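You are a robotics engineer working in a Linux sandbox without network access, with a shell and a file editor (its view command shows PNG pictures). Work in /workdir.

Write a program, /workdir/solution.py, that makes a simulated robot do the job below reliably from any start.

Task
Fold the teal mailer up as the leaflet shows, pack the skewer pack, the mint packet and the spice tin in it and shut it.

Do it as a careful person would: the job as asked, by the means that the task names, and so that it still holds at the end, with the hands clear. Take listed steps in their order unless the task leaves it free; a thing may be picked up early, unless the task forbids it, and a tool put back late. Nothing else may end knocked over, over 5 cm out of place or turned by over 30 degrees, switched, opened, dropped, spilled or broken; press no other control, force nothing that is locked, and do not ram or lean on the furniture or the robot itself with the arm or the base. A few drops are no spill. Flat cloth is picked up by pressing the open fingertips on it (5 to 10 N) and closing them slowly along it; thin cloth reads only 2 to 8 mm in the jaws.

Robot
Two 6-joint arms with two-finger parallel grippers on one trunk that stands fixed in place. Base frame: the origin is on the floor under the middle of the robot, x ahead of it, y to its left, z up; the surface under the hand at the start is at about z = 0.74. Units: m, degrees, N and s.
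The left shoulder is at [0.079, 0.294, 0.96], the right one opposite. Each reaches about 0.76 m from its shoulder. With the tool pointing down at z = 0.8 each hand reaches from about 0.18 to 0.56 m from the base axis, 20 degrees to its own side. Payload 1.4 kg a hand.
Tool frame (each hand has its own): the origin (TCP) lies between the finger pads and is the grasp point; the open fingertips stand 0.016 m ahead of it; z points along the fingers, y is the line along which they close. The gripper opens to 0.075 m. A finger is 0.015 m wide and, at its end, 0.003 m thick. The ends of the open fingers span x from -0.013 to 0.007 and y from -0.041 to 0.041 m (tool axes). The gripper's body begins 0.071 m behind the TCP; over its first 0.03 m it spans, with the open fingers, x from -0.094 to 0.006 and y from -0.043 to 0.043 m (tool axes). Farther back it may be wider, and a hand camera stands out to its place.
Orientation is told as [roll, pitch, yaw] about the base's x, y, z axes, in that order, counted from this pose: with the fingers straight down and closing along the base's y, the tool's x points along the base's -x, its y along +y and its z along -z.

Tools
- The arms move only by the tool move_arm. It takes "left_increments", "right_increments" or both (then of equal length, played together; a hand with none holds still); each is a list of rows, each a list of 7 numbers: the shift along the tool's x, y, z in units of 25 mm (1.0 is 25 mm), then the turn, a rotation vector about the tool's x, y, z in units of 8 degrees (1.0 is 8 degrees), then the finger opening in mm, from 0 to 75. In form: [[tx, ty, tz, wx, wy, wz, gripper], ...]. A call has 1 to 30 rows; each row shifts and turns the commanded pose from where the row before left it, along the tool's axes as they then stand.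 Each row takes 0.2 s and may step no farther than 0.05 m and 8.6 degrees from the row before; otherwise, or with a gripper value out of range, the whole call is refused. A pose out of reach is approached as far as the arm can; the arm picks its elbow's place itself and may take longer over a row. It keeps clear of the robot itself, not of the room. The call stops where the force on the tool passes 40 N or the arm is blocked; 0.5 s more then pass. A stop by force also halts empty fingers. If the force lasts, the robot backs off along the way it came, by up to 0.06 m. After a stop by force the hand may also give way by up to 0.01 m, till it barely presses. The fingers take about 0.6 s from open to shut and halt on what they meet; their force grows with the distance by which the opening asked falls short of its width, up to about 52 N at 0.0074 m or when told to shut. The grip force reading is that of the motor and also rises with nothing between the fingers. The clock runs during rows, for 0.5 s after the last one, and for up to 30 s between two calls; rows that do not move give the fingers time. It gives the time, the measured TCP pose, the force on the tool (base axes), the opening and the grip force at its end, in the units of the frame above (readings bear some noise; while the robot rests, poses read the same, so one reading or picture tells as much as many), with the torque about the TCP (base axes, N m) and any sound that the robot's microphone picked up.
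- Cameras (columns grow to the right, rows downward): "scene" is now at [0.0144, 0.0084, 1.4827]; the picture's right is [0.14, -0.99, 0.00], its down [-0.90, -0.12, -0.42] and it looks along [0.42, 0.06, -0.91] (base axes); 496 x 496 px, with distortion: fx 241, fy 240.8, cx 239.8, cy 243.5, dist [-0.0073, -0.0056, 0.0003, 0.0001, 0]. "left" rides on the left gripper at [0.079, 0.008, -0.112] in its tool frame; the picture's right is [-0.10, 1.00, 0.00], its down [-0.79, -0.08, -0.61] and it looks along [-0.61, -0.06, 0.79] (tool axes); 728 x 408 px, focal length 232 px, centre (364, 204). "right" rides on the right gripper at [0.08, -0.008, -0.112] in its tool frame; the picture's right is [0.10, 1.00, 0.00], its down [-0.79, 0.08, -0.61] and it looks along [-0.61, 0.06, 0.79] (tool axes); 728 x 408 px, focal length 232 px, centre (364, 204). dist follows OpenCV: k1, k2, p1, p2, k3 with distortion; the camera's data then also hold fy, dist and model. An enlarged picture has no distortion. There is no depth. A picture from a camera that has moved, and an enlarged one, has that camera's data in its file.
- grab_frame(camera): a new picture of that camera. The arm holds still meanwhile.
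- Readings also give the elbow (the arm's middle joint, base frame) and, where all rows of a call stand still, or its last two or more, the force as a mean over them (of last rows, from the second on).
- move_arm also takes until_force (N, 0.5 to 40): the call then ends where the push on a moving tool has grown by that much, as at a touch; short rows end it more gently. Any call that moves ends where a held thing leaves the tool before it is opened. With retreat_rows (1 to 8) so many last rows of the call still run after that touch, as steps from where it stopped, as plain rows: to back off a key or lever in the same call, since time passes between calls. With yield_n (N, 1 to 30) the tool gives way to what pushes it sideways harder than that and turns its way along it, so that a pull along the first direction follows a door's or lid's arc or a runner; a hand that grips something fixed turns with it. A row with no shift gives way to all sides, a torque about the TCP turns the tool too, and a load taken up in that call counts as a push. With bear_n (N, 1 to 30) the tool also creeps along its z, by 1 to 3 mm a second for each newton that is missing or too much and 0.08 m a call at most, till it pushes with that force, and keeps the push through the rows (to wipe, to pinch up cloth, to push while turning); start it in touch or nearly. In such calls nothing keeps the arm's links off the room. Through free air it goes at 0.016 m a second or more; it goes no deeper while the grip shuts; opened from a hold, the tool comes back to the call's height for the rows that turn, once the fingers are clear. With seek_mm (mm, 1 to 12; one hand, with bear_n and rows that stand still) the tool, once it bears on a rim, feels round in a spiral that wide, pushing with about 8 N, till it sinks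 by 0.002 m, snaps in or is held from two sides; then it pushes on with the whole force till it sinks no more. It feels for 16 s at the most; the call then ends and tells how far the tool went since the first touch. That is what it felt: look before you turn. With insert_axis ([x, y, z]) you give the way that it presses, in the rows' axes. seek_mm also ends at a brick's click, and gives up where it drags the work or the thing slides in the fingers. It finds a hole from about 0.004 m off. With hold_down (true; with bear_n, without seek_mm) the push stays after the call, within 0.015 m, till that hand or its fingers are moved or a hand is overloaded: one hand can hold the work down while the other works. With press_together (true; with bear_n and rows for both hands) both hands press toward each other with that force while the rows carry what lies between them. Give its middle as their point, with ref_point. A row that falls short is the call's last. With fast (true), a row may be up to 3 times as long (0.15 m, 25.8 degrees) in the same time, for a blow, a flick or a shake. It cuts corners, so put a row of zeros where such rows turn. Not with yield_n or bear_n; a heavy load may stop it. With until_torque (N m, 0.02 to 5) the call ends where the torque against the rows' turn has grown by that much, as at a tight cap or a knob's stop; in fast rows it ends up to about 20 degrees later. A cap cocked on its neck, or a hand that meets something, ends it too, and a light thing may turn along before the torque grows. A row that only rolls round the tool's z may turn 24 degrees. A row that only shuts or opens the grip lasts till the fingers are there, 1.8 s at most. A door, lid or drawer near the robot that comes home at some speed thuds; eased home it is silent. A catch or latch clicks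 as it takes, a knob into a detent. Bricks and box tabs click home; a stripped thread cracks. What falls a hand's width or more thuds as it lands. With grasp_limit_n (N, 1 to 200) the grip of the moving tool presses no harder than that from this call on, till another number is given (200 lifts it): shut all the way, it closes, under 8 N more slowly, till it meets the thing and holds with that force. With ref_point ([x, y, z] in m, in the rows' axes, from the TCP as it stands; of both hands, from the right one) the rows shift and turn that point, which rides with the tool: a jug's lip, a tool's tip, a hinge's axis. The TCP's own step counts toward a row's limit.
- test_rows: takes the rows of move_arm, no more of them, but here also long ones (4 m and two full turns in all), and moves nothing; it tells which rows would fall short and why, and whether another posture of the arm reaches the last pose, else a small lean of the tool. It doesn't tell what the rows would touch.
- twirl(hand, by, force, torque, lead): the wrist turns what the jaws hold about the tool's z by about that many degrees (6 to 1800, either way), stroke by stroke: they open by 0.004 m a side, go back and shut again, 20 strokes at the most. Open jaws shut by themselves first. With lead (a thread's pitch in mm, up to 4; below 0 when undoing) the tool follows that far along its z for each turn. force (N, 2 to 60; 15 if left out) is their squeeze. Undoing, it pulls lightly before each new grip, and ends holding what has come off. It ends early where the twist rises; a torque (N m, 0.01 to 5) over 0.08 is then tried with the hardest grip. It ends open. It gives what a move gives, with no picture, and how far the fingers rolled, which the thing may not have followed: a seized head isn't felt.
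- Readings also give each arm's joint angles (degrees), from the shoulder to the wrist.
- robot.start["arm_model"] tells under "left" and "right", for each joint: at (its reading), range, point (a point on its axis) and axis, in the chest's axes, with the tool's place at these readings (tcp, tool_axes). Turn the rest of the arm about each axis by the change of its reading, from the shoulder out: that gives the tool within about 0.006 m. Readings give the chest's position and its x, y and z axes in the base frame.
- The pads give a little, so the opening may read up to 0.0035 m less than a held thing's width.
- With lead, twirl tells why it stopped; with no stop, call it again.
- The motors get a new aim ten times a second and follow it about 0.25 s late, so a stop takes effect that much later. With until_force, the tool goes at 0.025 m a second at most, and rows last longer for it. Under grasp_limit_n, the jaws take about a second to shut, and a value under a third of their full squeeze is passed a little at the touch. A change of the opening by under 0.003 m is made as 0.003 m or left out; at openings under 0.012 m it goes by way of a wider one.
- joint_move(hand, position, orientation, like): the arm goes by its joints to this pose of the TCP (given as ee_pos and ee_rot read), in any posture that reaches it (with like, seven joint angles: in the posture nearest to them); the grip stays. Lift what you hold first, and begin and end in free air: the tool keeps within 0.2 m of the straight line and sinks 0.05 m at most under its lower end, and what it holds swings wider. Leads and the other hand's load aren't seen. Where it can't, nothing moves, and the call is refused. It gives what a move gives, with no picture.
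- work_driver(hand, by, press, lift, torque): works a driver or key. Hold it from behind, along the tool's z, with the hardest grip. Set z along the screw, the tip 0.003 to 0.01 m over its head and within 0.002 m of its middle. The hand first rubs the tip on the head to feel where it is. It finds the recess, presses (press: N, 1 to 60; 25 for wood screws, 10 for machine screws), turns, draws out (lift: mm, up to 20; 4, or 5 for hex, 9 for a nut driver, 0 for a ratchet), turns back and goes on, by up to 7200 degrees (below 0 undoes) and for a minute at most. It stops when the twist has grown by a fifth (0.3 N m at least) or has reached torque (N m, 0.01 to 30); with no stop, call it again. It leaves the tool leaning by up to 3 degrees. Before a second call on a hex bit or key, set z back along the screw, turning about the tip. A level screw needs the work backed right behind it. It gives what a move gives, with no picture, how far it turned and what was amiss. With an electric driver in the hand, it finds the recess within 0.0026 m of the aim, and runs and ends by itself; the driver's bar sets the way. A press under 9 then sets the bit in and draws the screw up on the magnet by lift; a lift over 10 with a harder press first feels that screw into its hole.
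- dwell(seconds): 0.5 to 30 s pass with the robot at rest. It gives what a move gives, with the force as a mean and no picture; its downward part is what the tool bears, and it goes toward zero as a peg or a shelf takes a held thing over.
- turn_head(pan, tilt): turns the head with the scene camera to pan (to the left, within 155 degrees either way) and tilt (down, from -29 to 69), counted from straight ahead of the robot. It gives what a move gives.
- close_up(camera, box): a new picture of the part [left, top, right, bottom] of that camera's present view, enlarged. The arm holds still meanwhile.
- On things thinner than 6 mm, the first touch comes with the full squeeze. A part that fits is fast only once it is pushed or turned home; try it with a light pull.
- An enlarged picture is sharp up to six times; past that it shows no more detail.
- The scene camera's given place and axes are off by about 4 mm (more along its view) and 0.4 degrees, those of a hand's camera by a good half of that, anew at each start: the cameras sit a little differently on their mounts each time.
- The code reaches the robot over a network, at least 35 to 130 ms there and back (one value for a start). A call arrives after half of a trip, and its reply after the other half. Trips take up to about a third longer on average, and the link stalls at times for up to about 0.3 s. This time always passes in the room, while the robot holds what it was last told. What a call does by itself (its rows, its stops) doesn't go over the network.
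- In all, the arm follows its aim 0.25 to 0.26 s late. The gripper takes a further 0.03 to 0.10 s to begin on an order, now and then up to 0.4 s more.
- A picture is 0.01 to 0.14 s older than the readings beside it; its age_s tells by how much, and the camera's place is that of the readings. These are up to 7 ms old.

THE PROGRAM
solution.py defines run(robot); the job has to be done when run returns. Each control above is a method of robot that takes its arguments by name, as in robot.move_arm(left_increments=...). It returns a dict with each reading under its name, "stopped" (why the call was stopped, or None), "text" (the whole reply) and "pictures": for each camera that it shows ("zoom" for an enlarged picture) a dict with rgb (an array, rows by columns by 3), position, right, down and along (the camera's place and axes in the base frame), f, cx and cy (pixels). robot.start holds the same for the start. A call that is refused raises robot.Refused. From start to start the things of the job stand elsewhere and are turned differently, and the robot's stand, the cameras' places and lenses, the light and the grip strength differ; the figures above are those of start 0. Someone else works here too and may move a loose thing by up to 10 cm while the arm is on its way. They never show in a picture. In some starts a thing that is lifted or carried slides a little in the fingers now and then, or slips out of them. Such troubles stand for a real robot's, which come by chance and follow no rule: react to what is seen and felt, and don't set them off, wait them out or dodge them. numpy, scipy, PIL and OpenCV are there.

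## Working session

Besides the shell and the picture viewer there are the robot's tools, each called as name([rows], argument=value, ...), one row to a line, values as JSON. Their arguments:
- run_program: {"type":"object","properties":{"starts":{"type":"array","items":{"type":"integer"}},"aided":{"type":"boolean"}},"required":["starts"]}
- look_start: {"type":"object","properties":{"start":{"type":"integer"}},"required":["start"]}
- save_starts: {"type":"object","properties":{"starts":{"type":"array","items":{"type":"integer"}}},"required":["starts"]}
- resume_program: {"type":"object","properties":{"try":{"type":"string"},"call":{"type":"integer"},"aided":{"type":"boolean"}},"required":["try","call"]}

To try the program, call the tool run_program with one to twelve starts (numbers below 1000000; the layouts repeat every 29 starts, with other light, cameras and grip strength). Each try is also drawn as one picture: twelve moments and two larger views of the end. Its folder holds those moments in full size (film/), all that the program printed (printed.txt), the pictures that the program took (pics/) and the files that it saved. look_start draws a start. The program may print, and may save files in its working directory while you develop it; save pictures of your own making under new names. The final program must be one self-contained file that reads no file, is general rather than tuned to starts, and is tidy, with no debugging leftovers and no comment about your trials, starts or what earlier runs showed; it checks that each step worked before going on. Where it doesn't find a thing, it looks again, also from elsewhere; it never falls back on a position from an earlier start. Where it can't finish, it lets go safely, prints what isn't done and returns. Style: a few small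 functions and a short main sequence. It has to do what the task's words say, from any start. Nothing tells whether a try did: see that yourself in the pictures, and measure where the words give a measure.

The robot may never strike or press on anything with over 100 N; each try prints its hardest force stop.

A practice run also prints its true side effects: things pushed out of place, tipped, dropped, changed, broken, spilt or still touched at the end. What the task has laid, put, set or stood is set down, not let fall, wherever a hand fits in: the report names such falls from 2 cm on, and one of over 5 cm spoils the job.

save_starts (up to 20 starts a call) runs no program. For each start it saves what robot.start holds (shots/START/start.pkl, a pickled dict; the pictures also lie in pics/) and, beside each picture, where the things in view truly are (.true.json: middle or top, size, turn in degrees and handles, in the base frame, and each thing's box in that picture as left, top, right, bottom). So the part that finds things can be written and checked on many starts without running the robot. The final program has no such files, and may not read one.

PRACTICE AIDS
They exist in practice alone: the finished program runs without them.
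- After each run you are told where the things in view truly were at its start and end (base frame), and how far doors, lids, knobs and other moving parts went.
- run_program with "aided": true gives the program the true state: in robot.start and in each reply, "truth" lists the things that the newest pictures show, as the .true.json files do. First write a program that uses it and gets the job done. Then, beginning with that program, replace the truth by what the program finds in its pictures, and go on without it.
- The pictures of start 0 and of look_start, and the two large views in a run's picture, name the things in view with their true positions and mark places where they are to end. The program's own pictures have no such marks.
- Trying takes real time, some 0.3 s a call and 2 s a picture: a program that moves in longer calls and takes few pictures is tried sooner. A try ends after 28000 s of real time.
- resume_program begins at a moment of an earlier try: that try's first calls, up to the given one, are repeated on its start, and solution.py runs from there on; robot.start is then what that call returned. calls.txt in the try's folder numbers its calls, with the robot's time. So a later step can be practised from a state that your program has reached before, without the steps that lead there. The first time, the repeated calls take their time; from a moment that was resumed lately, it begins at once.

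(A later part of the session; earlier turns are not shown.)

resume_program(try="090_start20", call=205, aided=true)

```text
start 20: the program ran to its end; ended at 569 s after 166 calls; force stops 0; side effects: kit box back is still touched; picture: runs/092_start20/film.png
truly, at the start (base frame, m): teal mailer middle [0.445, 0.09, 0.741], turned 33.0 degrees; skewer pack middle [0.363, -0.249, 0.748], turned -176.0 degrees; teal mailer inside top [0.442, 0.094, 0.743], turned 33.0 degrees; mint packet middle [0.613, 0.369, 0.748], turned -121.0 degrees; spice tin middle [0.453, 0.491, 0.748], turned -149.0 degrees; teal mailer left inner wall middle [0.262, -0.026, 0.741], turned to 0.0 degrees (shut 90.0, open 0.0); teal mailer left wall top middle [0.295, -0.005, 0.741], turned to 0.0 degrees (shut 90.0, open 0.0); teal mailer left outer wall middle [0.327, 0.015, 0.741], turned to 0.0 degrees (shut 90.0, open 0.0); teal mailer left front ear middle [0.388, -0.059, 0.741], turned to -0.0 degrees (shut 90.0, open 0.0); teal mailer left back ear middle [0.286, 0.102, 0.741], turned to 0.0 degrees (shut 90.0, open 0.0); teal mailer left lid wing middle [0.241, 0.189, 0.741], turned to 0.0 degrees (shut 90.0, open 0.0); teal mailer front wall middle [0.497, 0.009, 0.741], turned to 0.0 degrees (shut 90.0, open 0.0); teal mailer back wall middle [0.392, 0.172, 0.741], turned to -0.0 degrees (shut 90.0, open 0.0); teal mailer tuck flap middle [0.292, 0.33, 0.741], turned to -0.0 degrees (shut 90.0, open 0.0); teal mailer lid middle [0.341, 0.252, 0.741], turned to -0.0 degrees (shut 90.0, open 0.0); teal mailer right lid wing middle [0.441, 0.317, 0.741], turned to 0.0 degrees (shut 90.0, open 0.0)
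truly, at the end (base frame, m): teal mailer middle [0.437, -0.002, 0.742], turned -87.0 degrees; skewer pack middle [0.361, -0.368, 0.748], turned -176.0 degrees; teal mailer inside top [0.441, -0.002, 0.743], turned -87.0 degrees; mint packet middle [0.322, 0.469, 0.748], turned -121.0 degrees; spice tin middle [0.405, 0.576, 0.748], turned -178.0 degrees; teal mailer back wall middle [0.534, 0.004, 0.741], turned to 0.1 degrees (shut 90.0, open 0.0); teal mailer right front ear middle [0.348, -0.134, 0.742], turned to 0.0 degrees (shut 90.0, open 0.0); teal mailer lid middle [0.629, 0.009, 0.742], turned to 0.1 degrees (shut 90.0, open 0.0); teal mailer front wall middle [0.34, -0.007, 0.742], turned to -0.3 degrees (shut 90.0, open 0.0); teal mailer left back ear middle [0.525, 0.131, 0.742], turned to 0.3 degrees (shut 90.0, open 0.0); teal mailer left lid wing middle [0.623, 0.127, 0.742], turned to 0.3 degrees (shut 90.0, open 0.0); teal mailer right outer wall middle [0.444, -0.141, 0.742], turned to 0.0 degrees (shut 90.0, open 0.0); teal mailer right back ear middle [0.539, -0.124, 0.742], turned to 0.2 degrees (shut 90.0, open 0.0); teal mailer left outer wall middle [0.429, 0.137, 0.742], turned to 0.1 degrees (shut 90.0, open 0.0); teal mailer right lid wing middle [0.636, -0.11, 0.742], turned to 0.2 degrees (shut 90.0, open 0.0); teal mailer right wall top middle [0.446, -0.179, 0.742], turned to -0.1 degrees (shut 90.0, open 0.0)
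truly, parts that move: teal mailer left inner wall turns from 90 (shut) to 0 (open) degrees: 0 at the start, 0 to 0.2 on the way, 0.2 at the end; teal mailer left wall top turns from 90 (shut) to 0 (open) degrees: 0 at the start, 0 to 0.4 on the way, 0.2 at the end; teal mailer left outer wall turns from 90 (shut) to 0 (open) degrees: 0 at the start, 0 to 0.3 on the way, 0.1 at the end; teal mailer left front ear turns from 90 (shut) to 0 (open) degrees: -0 at the start, -0 to 0.1 on the way, 0.1 at the end; teal mailer left back ear turns from 90 (shut) to 0 (open) degrees: 0 at the start, 0 to 0.3 on the way, 0.3 at the end; teal mailer left lid wing turns from 90 (shut) to 0 (open) degrees: 0 at the start, 0 to 0.3 on the way, 0.3 at the end; teal mailer front wall turns from 90 (shut) to 0 (open) degrees: 0 at the start, -0.8 to 0.1 on the way, -0.3 at the end; teal mailer back wall turns from 90 (shut) to 0 (open) degrees: -0 at the start, -0 to 0.3 on the way, 0.1 at the end
Not done: fold the back wall, centre the mailer, fold the left ears, fold the right ears, square the walls up, lock the left wall, lock the right wall, pack the skewer pack, pack the mint packet, pack the spice tin, fold the tuck flap, fold the left wing, fold the right wing, shut the lid
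```

```bash
cd /workdir && grep -a "TRIAL\|RESULT\|follow\|press" runs/092_start20/log.txt | cut -c1-200 | head -60; cat dev/x_pry.py
```

```text
  321 reach:257<press:280 L p104,4,19 e-4,4,0 w0 F-12,5,3 |
  322 reach:267<press:280 L p112,0,23 e4,0,4 w0 F-14,5,2 |
  323 reach:267<press:280 L p109,0,19 e1,0,0 w0 F1,2,4 |
  325 press:281<pin:1110 L p104,4,1 e-4,4,-4 w0 F-1,2,20 |
TRIAL fast
  330 reach:257<press:280 R p-129,-72,18 e-3,-2,0 w30 F-1,2,3 |
  331 reach:267<press:280 R p-126,-69,18 e0,1,0 w30 F-7,-4,3 |
  333 press:281<_trial:1835 R p-126,-70,2 e0,0,-2 w30 F-1,2,5 |
  338 follow:314<_trial:1839 R p-73,-60,96 e30,10,19 w30 F1,2,-4 q54,20,120,18,113,-38 sent54,18,119,17,115,-39 |
RESULT fast -> 0 0
  346 follow:314<_trial:1842 R p-109,-66,18 e5,4,0 w30 F-5,-5,1 |
TRIAL early
  357 reach:257<press:280 R p-127,-71,17 e-1,-1,-1 w30 F-1,2,3 |
  358 reach:267<press:280 R p-123,-67,21 e3,3,3 w30 F2,6,-2 |
  359 reach:267<press:280 R p-127,-69,21 e0,1,3 w30 F-4,-6,1 |
  360 reach:267<press:280 R p-125,-68,19 e1,2,1 w30 F-5,-4,2 |
  361 reach:267<press:280 R p-125,-70,17 e1,0,-1 w30 F4,6,-3 |
  363 press:281<_trial:1835 R p-128,-71,2 e-1,-1,-2 w30 F-1,0,7 |
  369 follow:314<_trial:1839 R p-70,-53,96 e33,17,19 w30 F0,0,-5 q55,20,121,14,115,-37 sent55,18,120,15,116,-38 | x=431
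RESULT early -> 0 0
  376 follow:314<_trial:1842 R p-117,-73,17 e-2,-3,0 w30 F-5,-6,2 |
TRIAL early slow
  388 reach:257<press:280 R p-129,-73,19 e-3,-3,1 w30 F0,2,3 |
  389 reach:267<press:280 R p-125,-68,18 e1,2,0 w30 F0,0,3 |
  390 reach:267<press:280 R p-127,-70,18 e-1,0,0 w30 F0,-2,1 |
  392 press:281<_trial:1835 R p-126,-69,2 e0,1,-2 w30 F0,0,6 |
  401 follow:314<_trial:1839 R p-71,-52,95 e34,18,20 w30 F-1,0,-5 q55,20,122,12,115,-38 sent54,18,121,14,116,-39 | y=2
  402 follow:314<_trial:1839 R p-70,-52,96 e33,18,19 w30 F-2,1,-4 q55,20,122,13,115,-39 sent54,18,120,14,116,-40 |
RESULT early slow -> 0 0
  409 follow:314<_trial:1842 R p-117,-72,16 e-2,-2,-1 w30 F-5,-3,2 |
TRIAL early 11N
  421 reach:257<press:280 R p-130,-73,16 e-3,-3,-2 w30 F0,1,3 |
  422 reach:267<press:280 R p-128,-73,16 e-2,-3,-2 w30 F-5,-5,1 |
  423 reach:267<press:280 R p-126,-70,18 e0,0,0 w30 F-5,-6,1 |
  425 press:281<_trial:1835 R p-124,-67,2 e2,3,-2 w30 F0,1,5 |
  431 follow:314<_trial:1839 R p-62,-47,105 e41,23,27 w30 F-2,0,-5 q54,19,122,11,115,-40 sent53,18,120,12,116,-41 | x=435 y=-1
RESULT early 11N -> 0 0
  438 follow:314<_trial:1842 R p-115,-69,18 e-1,1,0 w30 F-5,-4,1 |
TRIAL early 22
  450 reach:257<press:280 R p-123,-68,19 e3,2,1 w30 F0,0,3 |
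  451 reach:267<press:280 R p-123,-69,17 e3,1,-1 w30 F4,6,-3 |
  451 reach:267<press:280 R p-126,-71,19 e0,-1,1 w30 F5,6,-3 |
  454 press:281<_trial:1835 R p-126,-70,2 e0,0,-2 w30 F1,0,5 |
  460 follow:314<_trial:1839 R p-64,-52,102 e40,18,25 w30 F5,5,-2 q52,19,122,11,113,-43 sent53,17,123,13,115,-43 |
RESULT early 22 -> 0 0
  467 follow:314<_trial:1842 R p-114,-69,20 e0,1,3 w30 F-5,-5,1 |
TRIAL start 20
  479 reach:257<press:280 R p-130,-71,21 e-4,-1,0 w30 F-1,1,3 |
  480 reach:267<press:280 R p-126,-67,21 e1,3,0 w30 F-5,-5,2 |
  480 reach:267<press:280 R p-127,-69,21 e0,1,0 w30 F-3,-4,2 |
  483 press:281<_trial:1835 R p-128,-71,5 e-1,-1,-2 w30 F-1,1,6 |
  488 follow:314<_trial:1839 R p-68,-52,100 e36,18,22 w30 F-2,-1,-5 q53,19,123,11,114,-42 sent52,17,122,13,115,-43 |
RESULT start 20 -> 0 0
  496 follow:314<_trial:1842 R p-116,-71,17 e-1,-1,-1 w30 F-5,-4,2 |
TRIAL side 25
  508 reach:257<press:280 R p-130,-65,19 e-3,-1,-1 w30 F0,2,3 |
  509 reach:267<press:280 R p-124,-63,22 e3,2,1 w30 F3,5,-4 |
  510 reach:267<press:280 R p-125,-62,22 e1,3,2 w30 F4,3,-3 |
  511 reach:267<press:280 R p-129,-67,19 e-2,-2,-2 w30 F-1,0,4 |
  512 reach:267<press:280 R p-129,-67,18 e-3,-2,-2 w30 F-5,-3,2 |

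def _trial(job, name, keys, steps, side=0, corner=0):
    (left, right), box = job.arms, job.box
    pad = finger(15) + [corner, 0, 0]
    def hand(u, h, tilt, tip):
        p = box.hand((u, PRY_AT, h), (0, tilt, -90), tip); c = carry(p, tip)
        return hinged(c, -np.radians(side) * p[:3, 1]) @ p
    def edge(angle, tilt, deep, inward, up):
        return hand(61.5 - 193 * cos(angle), floor + 193 * sin(angle), tilt, pad - deep * UP), 30, box.way([inward * cos(angle) + up * sin(angle), inward / 8, up * cos(angle) - inward * sin(angle)])
    log('TRIAL', name); tilt0, force = keys[0][1], keys[0][3]
    right.go(hand(-146, 40, tilt0, pad), width=30); right.press(hand(-141, 2, tilt0, pad), 3)
    floor, down = max(box.local(carry(right.pose, pad))[2], -4), left.push
    right.go(edge(0, tilt0, 0, 0, 0)[0], push=box.way([2, 0, -2]), step=3)
    job.play({right: right.stay(edge(0, tilt0, 0, force, -2)[2]), left: left.stay(down - box.way([2.5, 0, 0]))})
    right.follow(keys, edge, steps); a = round(TR.get('base', 0)); job.wait(4); job.call('close_up', camera='right', box=[330, 130, 410, 210])
    log('RESULT', name, '->', a, round(TR.get('base', 0)))
    left.play(left.stay(down))
    right.follow([(*keys[-1][:3], 3, 0), (6, 14, 6, 0, 0)], edge, [4, 4, 2, 9, 1.2])
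    right.go(shifted(right.goal, box.way([-20, 0, 0])), shifted(right.goal, box.way([-20, 0, 35])), step=25)
    right.go(hand(-118, 45, 8, pad)); right.go(hand(-118, 3, 8, pad), push=-3 * UP, step=8); job.wait(3); right.ease(); right.go(hand(-125, 40, 8, pad)); job.look()

def _exp(job):
    get_ready(job, flat=True); pin(job, job.left, (108, 0), (-80, 44, -40)); look_again(job)
    for t in TRIALS: _trial(job, *t)
STEPS[3] = ('exp', _exp, None); TRIES = 1
def _K(f, t0=8, t1=26): return [(0, t0, 0, f, -1), (1, t0 + 3, 0, f, 1.5), (4, t1, 0, f, 2), (12, t1 + 1, 1, f, 2), (22, max(28, t1), 2, f, 2)]
TRIALS = [('fast', [(0, 8, 0, 9, -1), (1.5, 8, 0, 9, 1.5), (4, 10, 0, 9, 2), (15, 22, 1, 9, 2), (22, 26, 2, 9, 2)], [3, 5, 3, 9, 3]),
          ('early', _K(9), [2, 5, 2, 9, 3]), ('early slow', _K(9), [1, 2, 2, 9, 1.2]), ('early 11N', _K(11), [2, 5, 2, 9, 3]),
          ('early 22', _K(9, 8, 21), [2, 5, 2, 9, 3]), ('start 20', _K(9, 20, 26), [2, 5, 2, 9, 3]),
          ('side 25', _K(9, 8, 30), [2, 5, 2, 9, 3], 25, 6), ('early', _K(9), [2, 5, 2, 9, 3])]
```

```bash
cd /workdir && cat src/7_fold.py
```

```text
# ---------------------------------------------------------------- folding
# The card springs back by about a third, so each crease is bent well past its angle and held for a while.

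PRY_AT = -70


def pin(job, arm, point, lean, back=70, over=35):
    """Pin the card to the table with the shut fingertips."""
    pose = job.box.hand((*point, 5), lean)
    arm.go(shifted(drawn_back(pose, back), over * UP), width=0)
    arm.press(pose, 16)


def look_again(job, loose=()):
    """See that the mailer has stayed where it was while a hand came to pin it."""
    before = job.box.place
    expect(np.linalg.norm(job.look(loose).place - before) < 20, 'the mailer has moved')
    return job.box


def over_wall(job, arm):
    arm.go(job.box.hand((-10, 110 * arm.side, 135), sided(arm.side, -60, 30, 33)), width=0)


def unpin(job, arm):
    arm.ease()
    arm.go(shifted(drawn_back(arm.goal, 70), 35 * UP))
    over_wall(job, arm)


def raise_front_edge(job):
    """Pry the front half up by its edge while the back wall is held down; it stays a little raised."""
    (left, right), box, pad = job.arms, job.box, finger(15)

    def outside(u, height):
        return box.hand((u, PRY_AT, height), (0, 8, -90), pad)

    def edge(angle, tilt, deep, inward, up):
        pose = box.hand((61.5 - 193 * cos(angle), PRY_AT, floor + 193 * sin(angle)), (0, tilt, -90), pad - deep * UP)
        return pose, 30, box.way([inward * cos(angle) + up * sin(angle), inward / 8, up * cos(angle) - inward * sin(angle)])

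    right.go(outside(-146, 60), width=30)
    right.press(outside(-141, 2), 3)
    floor, down = max(box.local(carry(right.pose, pad))[2], -4), left.push
    right.go(edge(0, 8, 0, 0, 0)[0], push=box.way([2, 0, -2]), step=3)
    job.play({right: right.stay(edge(0, 8, 0, 9, -2)[2]), left: left.stay(down - box.way([2.5, 0, 0]))})
    right.follow([(0, 8, 0, 9, -1), (1.5, 8, 0, 9, 1.5), (4, 10, 0, 9, 2), (15, 22, 1, 9, 2), (30, 30, 4, 8, 2), (48, 30, 8, 6, 2)],
                 edge, [1, 2, 2, 9, 1.2], burst=10)
    job.wait(6)
    left.play(left.stay(down))
    right.follow([(48, 30, 8, 3, 0), (14, 20, 8, 0, 0)], edge, [4, 4, 2, 9, 1.2])
    right.go(shifted(right.goal, box.way([-20, 0, 0])), shifted(right.goal, box.way([-20, -20, 30])), step=25)
    expect(job.guess({'base': 5, 'back': 5}, [(10, 10)]).angles['base'] > 6, 'the front edge has not risen')


def fold_front_wall(job):
    left, right = job.arms
    get_ready(job, flat=True)
    job.box = job.box.bent({'base': max(job.box.angles['base'], job.box.angles['back'])})
    pin(job, left, (108, 0), (-80, 44, -40))
    if look_again(job).point((-131.5, 0, 0), 'front')[2] < TABLE + 22:
        raise_front_edge(job)
    box = job.box

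    def grip(angle, down):
        return box.bent({'base': 0, 'back': 0, 'front': angle}).pinching('front', (-107, -50), 47), 0, -down * UP

    pinch, (u, _, height) = grip(62, 0)[0], box.local(box.point((-131.5, 0, 0), 'front'))
    low = np.clip(height - 26, 9, 45)

    def under(ahead, height):
        return tool(box.point((u + ahead, -50, height)), pinch[:3, 2], pinch[:3, 0], finger(-37.5 * np.sign(pinch[2, 1])))

    right.go(under(-12, low + 60), width=75)
    right.reach(under(-6, low + 11), step=15)
    right.go(under(0, low), under(16, low), step=4)
    route = right.route(pinch, step=5, turn=6)
    right.play([(joints, width, push) for (joints, _, push), width in zip(route, np.linspace(75, 0, len(route) + 1)[1:])])
    right.pinch('front wall', -3 * UP)
    left.ease()
    left.go(shifted(left.goal, box.way([0, 30, 60])), shifted(left.goal, box.way([-30, 200, 120])))
    right.follow([(62, 3), (100, 6), (155, 6)], grip, 5, burst=6)
    job.wait(9)
    right.follow([(155, 6), (100, 4)], grip, 6)
    right.let_go()
    right.lift(70)


def check_front_wall(job):
    box = job.guess({'front': 22, 'base': 4, 'back': 4}, [(80, 12, 12), (35, 12, 12), (0, 12, 12), (0, 0, 0)])
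    expect(box.angles['front'] > 72, 'the front wall does not stand')


def fold_back_wall(job):
    """Swing the lid over by its left wing, the back wall with it."""
    (left, right), wing = job.arms, ('wing', 1)
    get_ready(job, flat=True)
    left.go(job.box.hand((170, 230, 160), (-62, 60, -80)), width=40)
    job.box = job.box.bent({'base': 0})
    pin(job, right, (8, -18), (63, 22, -30), 0, 145)
    box = look_again(job)
    start = box.angles['back']

    def grip(back, lid, bend, heading, ahead=0, up=0):
        return box.bent({'back': back, 'lid': lid, wing: bend}).pinching(wing, (192, 120), heading), 0, box.way([ahead, 0, up])

    def under(ahead, v, up):
        axes = grip(start, 0, 30, -72)[0][:3, :3]
        point = box.point((61.5 + 130 * cos(start) + ahead, v, max(9, 130 * sin(start) - 16) + up))
        return tool(point, axes[:, 2], axes[:, 0], finger(-20 * np.sign(axes[2, 1])))

    rising = [(13, 2, 30, -73, 0, 2), (35, 3, 27, -82, -1, 2), (60, 3, 26, -92, -1.5, 2), (80, 0, 18, -102, -2, 0)]
    first = (start + 2, *(np.interp(start + 2, np.array(rising)[:, 0], column) for column in np.array(rising).T[1:]))
    upright, over = (86, 0, 16, -102, -2, -9), (158, -14, 0, -100, 0, -10)
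    if start < 22:
        left.reach(under(-10, 172, 20), step=20)
        left.go(under(-9, 165, 0), step=4)
        left.go(under(2, 122, 0), step=8)
    else:
        left.reach(drawn_back(grip(*first)[0], 70), drawn_back(grip(*first)[0], 10), step=15)
    left.go(grip(*first)[0], width=14, step=5)
    left.pinch('wing')
    left.follow([first, *(key for key in rising if key[0] > start + 10), upright], grip, [4, 4, 4, 4, 2, 3], burst=15)
    right.lift()
    right.go(box.hand((-20, -230, 150), (63, 35, -30)), box.hand((90, -220, 110), (80, 55, -30)))
    left.follow([upright, (110, 0, 12, -104, -4, -10), (135, -8, 4, -104, -3, -10), over], grip, 4, burst=4, gain=0.4)
    left.insist(6, gain=0.4, rows=4)
    left.follow([over, (120, -8, 8, -102, -1, -5), (98, -5, 16, -100, 0, -3)], grip, 6)
    left.let_go()


def check_back_wall(job):
    loose = {'back': 10, 'base': 3, 'lid': 4, ('wing', 1): 8, **both('back ear', 5)}
    box = job.guess(loose, [(84, 0, 0, 12, -10, -10), *((back, 0, 0, 12, 0, 0) for back in (60, 38, 14)), (12, 12, 0, 0, 0, 0)])
    expect(box.angles['back'] > 72, 'the back wall does not stand')


def push_flap(job, arm, name, v, keys):
    """Fold an ear or a wing in by pushing on its outer face. Keys: its angle, the fingertip's u, the lean, the force."""
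    box = job.box

    def aim(angle, u, heading, tilt, roll, force, gap, out=0):
        pose = box.bent({name: angle}).behind(name, (u, arm.side * (v + out)), sided(arm.side, heading, tilt, roll), gap)
        return pose, 0, force * box.bent({name: angle - 12}).way(UP, name)

    keys, upright = [(*keys[0][:5], 0, 24), *((*key, 0) for key in keys)], next(key for key in keys if key[0] == 90)
    arm.go(shifted(aim(*keys[0], 45)[0], 25 * UP), width=0)
    arm.reach(aim(*keys[0])[0])
    arm.follow(keys, aim, [8, 5, 6, 6, 6, 2, 8], burst=6)
    arm.insist()
    job.wait(6)
    arm.follow([keys[-1], (*keys[-2][:5], 0, 0), (*upright[:5], 0, 0), (75, *upright[1:5], 0, 20)], aim, [12, 8, 8, 8, 8, 2, 10])
    arm.go(shifted(arm.goal, box.way([0, 60 * arm.side, 20])), step=25)
    job.box = box.bent({name: 90})


# An ear is pushed low at first and upward, or its wall tips in and jams it on the base.
EARS = {'back ear': [(-10, 80, -72, 52, -90, 1), (45, 91, -65, 52, -100, 1), (90, 93, -58, 52, -108, 1),
                     (130, 93, -46, 47, -120, 1), (163, 93, -40, 48, -120, 0)],
        'front ear': [(0, -75, -84, 52, -80, 1), (50, -91, -70, 55, -90, 1), (90, -93, -70, 55, -98, 1),
                      (130, -93, -78, 57, -100, 1), (163, -93, -85, 62, -90, 0)]}


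def push_ears(job, arm, enough):
    for ear, keys in EARS.items():
        if job.box.angles[ear, arm.side] < enough:
            push_flap(job, arm, (ear, arm.side), 145, keys)


def fold_ears(job, side):
    arm, holder = job.hands(side)
    get_ready(job)
    over_wall(job, holder)
    pin(job, holder, (12, -13 * side), sided(side, 60, 27, -33))
    job.box = look_again(job).bent({'front': 76, 'back': 74})
    push_ears(job, arm, 80)
    unpin(job, holder)
    job.stand_by()


def check_ears(job, side):
    box = job.look({'front': 12, 'back': 12, **{(ear, side): 50 for ear in EARS}})
    expect(min(box.angles[ear, side] for ear in EARS) > 78, 'an ear has not stayed in')


def draw_walls_upright(job):
    """Press on each right ear and draw it inward, which pulls its wall along. A click ends this early."""
    arm, box, clicks = job.right, job.box, job.clicks
    arm.go(box.hand((-30, -150, 110), (72, 57, 0)), width=0)
    for wall, end, turned_in in (('front', -1, 92), ('back', 1, 104)):
        def aim(angle, ear, force):
            point = box.bent({wall: angle, (wall + ' ear', -1): ear}).point((128.5 * end, -125, CARD / 2), (wall + ' ear', -1))
            return box.hand(box.local(point), (62 - 10 * end, 60, -10), [6, 0, -3]), 0, box.way([-0.3 * force * end, 0, -force])

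        start = box.angles[wall], box.angles[wall + ' ear', -1]
        arm.go(shifted(aim(*start, 0)[0], 25 * UP), step=25)
        if job.clicks == clicks:
            arm.press(aim(*start, 0)[0], 4, 12)
            arm.follow([(*start, 5), (90, turned_in, 5)], aim, [3, 6, 3])
            arm.lift(30)
    arm.go(box.hand((0, -170, 130), (65, 57, 0)))


def square_up(job):
    get_ready(job)
    draw_walls_upright(job)
    job.stand_by()


def check_square(job):
    box = job.guess({'front': 12, 'back': 12}, [(82, 82)])
    expect(min(box.angles['front'], box.angles['back']) > 77, 'the walls lean out')


def rolled(side, outer, over):
    """A side flap's angles, with the outer wall at `outer` and the inner wall `over` that."""
    top = min(0.82 * over, 90)
    return {('outer', side): outer, ('top', side): top, ('inner', side): over - top}


def raise_side_edge(job, arm, holder):
    """Pry a side flap's end up by its edge, so that it stays a little raised; tells whether the finger kept its hold."""
    box, side, down = job.box, arm.side, holder.push
    inward, pad = box.way([0, -side, 0]), finger(20 * side)

    def edge(angle, force, up, out=0):
        point = (0, side * (176 + 73 * cos(angle) + out), floor + 73 * sin(angle))
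        along, across = cos(0.85 * angle), sin(0.85 * angle)
        push = (force * along + up * across) * inward + (up * along - force * across) * UP
        return box.astride(side, point, 8 + angle / 8, angle ** 2 / 235, pad), 40, push

    floor = 2
    arm.go(shifted(edge(0, 0, 0, 13)[0], 88 * UP), width=40)
    arm.press(edge(0, 0, 0, 10)[0], 3)
    floor = box.local(carry(arm.pose, pad))[2]
    arm.go(edge(0, 0, 0)[0], push=2 * inward - 4 * UP, step=3)
    job.play({arm: arm.stay(8.5 * inward - 3 * UP), holder: holder.stay(down - 2.5 * inward)})
    arm.follow([(0, 8.5, -1), (4, 8.5, 1), (30, 8, 1), (68, 6, 1)], edge, [3.5, 9, 9], burst=4)
    job.wait(2)
    held = (carry(arm.pose, pad) - carry(arm.goal, pad)) @ inward < 10
    holder.play(holder.stay(down))
    arm.follow([(68, 3, 0), (35, 0, 0)], edge, 8)
    arm.go(shifted(arm.goal, -40 * inward), step=25)
    return held


# A side flap's two angles, the hand's tilt, the opening and the downward force. The force slides the fingers deep, and
# the outward tilt lets the inner wall rise as its tabs ride over the base.
ROLL = [(0, 25, 50, 0, 0), (20, 38, 57, 10, 0), (45, 42, 60, 50, 0), (70, 45, 60, 75, 0), (90, 55, 58, 75, 0), (90, 90, 37, 63, 0),
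        (90, 135, 7, 42, 3), (90, 148, -5, 38, 5), (90, 160, -13, 32, 0), (90, 170, -13, 24, 0), (90, 180, -13, 18, 0)]


def roll_side(job, arm):
    """Roll a side flap up and over the ears between the open fingers."""
    box, side = job.box, arm.side

    def aim(outer, over, tilt, width, down):
        point = box.local(box.bent(rolled(side, outer, over)).point((18, 223 * side, 0), ('inner', side)))
        return box.astride(side, point, tilt, 38, finger(-side * width / 2)), width, -down * UP

    if box.angles['top', side] + box.angles['inner', side] > 85:  # curled already, so the lower finger has to raise it
        keys, out = ROLL[4:], box.way([0, 85 * side, -25])
    else:
        keys, out = [key for key in ROLL if key[0] > box.angles['outer', side] - 15], box.way([0, 40 * side, 0])
    start, width, _ = aim(*keys[0])
    start = shifted(start, (8 if keys[0][0] else -4) * UP)
    arm.go(shifted(start, out + 25 * UP), width=width, step=25, turn=6)
    arm.reach(shifted(start, out))
    arm.go(start, step=10)
    for last, key in zip(keys, keys[1:]):
        arm.glide([last, key], aim)
        expect(arm.off(arm.aim) < (15 if key[0] < 90 else 25 + 2 * key[-1]), 'the side flap jams')


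def seat(job, arm, tilt, height=16):
    """The pose with the fingers astride a rolled side wall and the palm on its top."""
    return job.box.astride(arm.side, (18, (90.5 - 0.36 * tilt) * arm.side, height), tilt, 38, finger(-9 * arm.side))


def squeeze_side(job, arm):
    """Squeeze a rolled side wall while no load holds its tabs on the base, which brings them over the slots."""
    arm.ease()
    arm.play(arm.route(seat(job, arm, -4, 20), step=4) + [(arm.solve(seat(job, arm, -4, 20), arm.aim), 6, NONE)] * 5)


def press_home(job, arm, tilt, width, force):
    """Bear on a rolled side wall with the palm. Tilted outward, the fingers keep its tabs over the slots."""
    route = arm.route(seat(job, arm, tilt), step=4, push=-6 * UP)
    rows = [(arm.width, 10), (arm.width, force), *[(width, force)] * 3]
    with suppress(Trouble):  # the sudden give can stop the arm
        arm.play(route + [(route[-1][0], opening, -n * UP) for opening, n in rows])


def pin_base(job, holder):
    over_wall(job, holder)
    pin(job, holder, (7, 34 * holder.side), sided(holder.side, -66, 35, 20))


def lock_side(job, arm, holder):
    """Press a rolled side wall ever harder until both its tabs have clicked home, then level its top."""
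    press_home(job, arm, -11, 18, 14)
    for tilt, width, force in ((-11, 15, 18), (-8, 15, 22), (-11, 14, 26), (-5, 14, 26), (-9, 15, 26)):
        if job.clicks < 2:
            squeeze_side(job, arm)
            press_home(job, arm, tilt, width, force)
        if job.clicks < 2 and holder is job.right and tilt == -11:  # leaning walls lift the ears, which prop the top
            if holder.push.any():
                unpin(job, holder)
            draw_walls_upright(job)
    press_home(job, arm, 2, 18, 14)
    if job.clicks < 2 and not holder.push.any():
        pin_base(job, holder)


def fold_side_wall(job, side):
    arm, holder = job.hands(side)
    get_ready(job)
    pin_base(job, holder)
    if look_again(job, {(ear, side): 10 for ear in EARS}).corners(('inner', side))[:, 2].max() < TABLE + 18:
        push_ears(job, arm, 82)
        expect(raise_side_edge(job, arm, holder), 'the finger has slipped off the side flap')
        job.box = job.box.bent(rolled(side, 1, 25))
    roll_side(job, arm)
    job.box = job.box.bent({**rolled(side, 90, 180), ('front ear', side): 90, ('back ear', side): 90})
    lock_side(job, arm, holder)
    arm.ease()
    arm.grip(36)
    arm.go(shifted(arm.goal, 75 * UP), job.box.hand((-40, 215 * side, 140), sided(side, -60, 42, -75)), step=25)
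    if holder.push.any():
        unpin(job, holder)
    job.stand_by()


def check_side_wall(job, side):
    states = [(90, 180), (50, 113), (50, 60), (50, 25), (25, 25), (1, 25), (0, 0)]
    box = job.guess({**dict.fromkeys(rolled(side, 0, 0), 10), 'front': 4, 'back': 4}, [rolled(side, *state).values() for state in states])
    expect(box.angles['outer', side] > 83 and box.angles['top', side] + box.angles['inner', side] > 160, 'a side wall does not stand')
    expect(job.clicks >= 2, 'the tabs of a side wall have not clicked home')
    job.clicks = 0
```

```bash
cd /workdir && sed -n '/TRIAL fast/,/TRIAL early slow/p' runs/092_start20/log.txt | cut -c1-190 | head -70
```

```text
TRIAL fast
  329 _trial:1835<_exp:1848 R p-136,-70,41 e-5,0,-1 w30 F-4,-6,1 |
  330 reach:257<press:280 R p-129,-72,18 e-3,-2,0 w30 F-1,2,3 |
  331 reach:267<press:280 R p-126,-69,18 e0,1,0 w30 F-7,-4,3 |
  333 press:281<_trial:1835 R p-126,-70,2 e0,0,-2 w30 F-1,2,5 |
  335 _trial:1837<_exp:1848 R p-117,-70,2 e0,0,0 w30 F-7,-6,4 |
  336 _trial:1838<_exp:1848 L p102,4,0 e-6,4,-5 w0 F-3,3,20 R p-114,-69,3 e2,1,1 w30 F-12,-5,2 |
  338 follow:314<_trial:1839 R p-73,-60,96 e30,10,19 w30 F1,2,-4 q54,20,120,18,113,-38 sent54,18,119,17,115,-39 |
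  343 in_place:347<wait:351 |
RESULT fast -> 0 0
  344 _trial:1841<_exp:1848 L p105,4,1 e-3,4,-4 w0 F0,2,21 |
  346 follow:314<_trial:1842 R p-109,-66,18 e5,4,0 w30 F-5,-5,1 |
  347 _trial:1843<_exp:1848 R p-130,-66,56 e5,4,4 w30 F2,-2,-4 |
  348 _trial:1844<_exp:1848 R p-100,-73,45 e3,-3,-2 w30 F-5,-6,0 |
  350 _trial:1844<_exp:1848 R p-105,-73,4 e-2,-3,-1 w30 F-1,1,6 |
  353 in_place:347<wait:351 |
  354 ease:285<_trial:1844 R p-105,-72,5 e-2,-2,-1 w30 F-2,-1,5 |
  355 _trial:1844<_exp:1848 R p-104,-64,50 e7,6,8 w30 F1,-1,-2 |
355 LOOK _trial:1844<_exp:1848 [423.9  -2.    0.1] d-5,-6,0  | 
TRIAL early
  356 _trial:1835<_exp:1848 R p-130,-70,45 e1,0,3 w30 F6,6,-2 |
  357 reach:257<press:280 R p-127,-71,17 e-1,-1,-1 w30 F-1,2,3 |
  358 reach:267<press:280 R p-123,-67,21 e3,3,3 w30 F2,6,-2 |
  359 reach:267<press:280 R p-127,-69,21 e0,1,3 w30 F-4,-6,1 |
  360 reach:267<press:280 R p-125,-68,19 e1,2,1 w30 F-5,-4,2 |
  361 reach:267<press:280 R p-125,-70,17 e1,0,-1 w30 F4,6,-3 |
  363 press:281<_trial:1835 R p-128,-71,2 e-1,-1,-2 w30 F-1,0,7 |
  364 _trial:1837<_exp:1848 R p-119,-71,2 e-3,-1,0 w30 F-8,-5,4 |
  365 _trial:1838<_exp:1848 L p101,4,0 e-6,4,-5 w0 F2,3,21 R p-114,-69,2 e3,1,1 w31 F-13,-6,3 |
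  369 follow:314<_trial:1839 R p-70,-53,96 e33,17,19 w30 F0,0,-5 q55,20,121,14,115,-37 sent55,18,120,15,116,-38 | x=431
  374 in_place:347<wait:351 |
RESULT early -> 0 0
  375 _trial:1841<_exp:1848 L p106,3,2 e-2,3,-3 w0 F1,1,21 |
  376 follow:314<_trial:1842 R p-117,-73,17 e-2,-3,0 w30 F-5,-6,2 |
  378 _trial:1843<_exp:1848 R p-132,-70,54 e3,0,1 w30 F0,-1,-4 |
  379 _trial:1844<_exp:1848 R p-102,-71,46 e1,-1,-1 w30 F-5,-4,0 |
  380 _trial:1844<_exp:1848 R p-109,-72,4 e-6,-2,-1 w30 F-1,1,6 |
  384 in_place:347<wait:351 |
  385 ease:285<_trial:1844 R p-108,-72,4 e-5,-2,-1 w30 F-2,-2,4 |
  386 _trial:1844<_exp:1848 R p-107,-69,46 e3,1,4 w30 F1,-2,-2 |
386 LOOK _trial:1844<_exp:1848 [425.1  -3.1   0.6] d-6,-6,0  | 
TRIAL early slow
```

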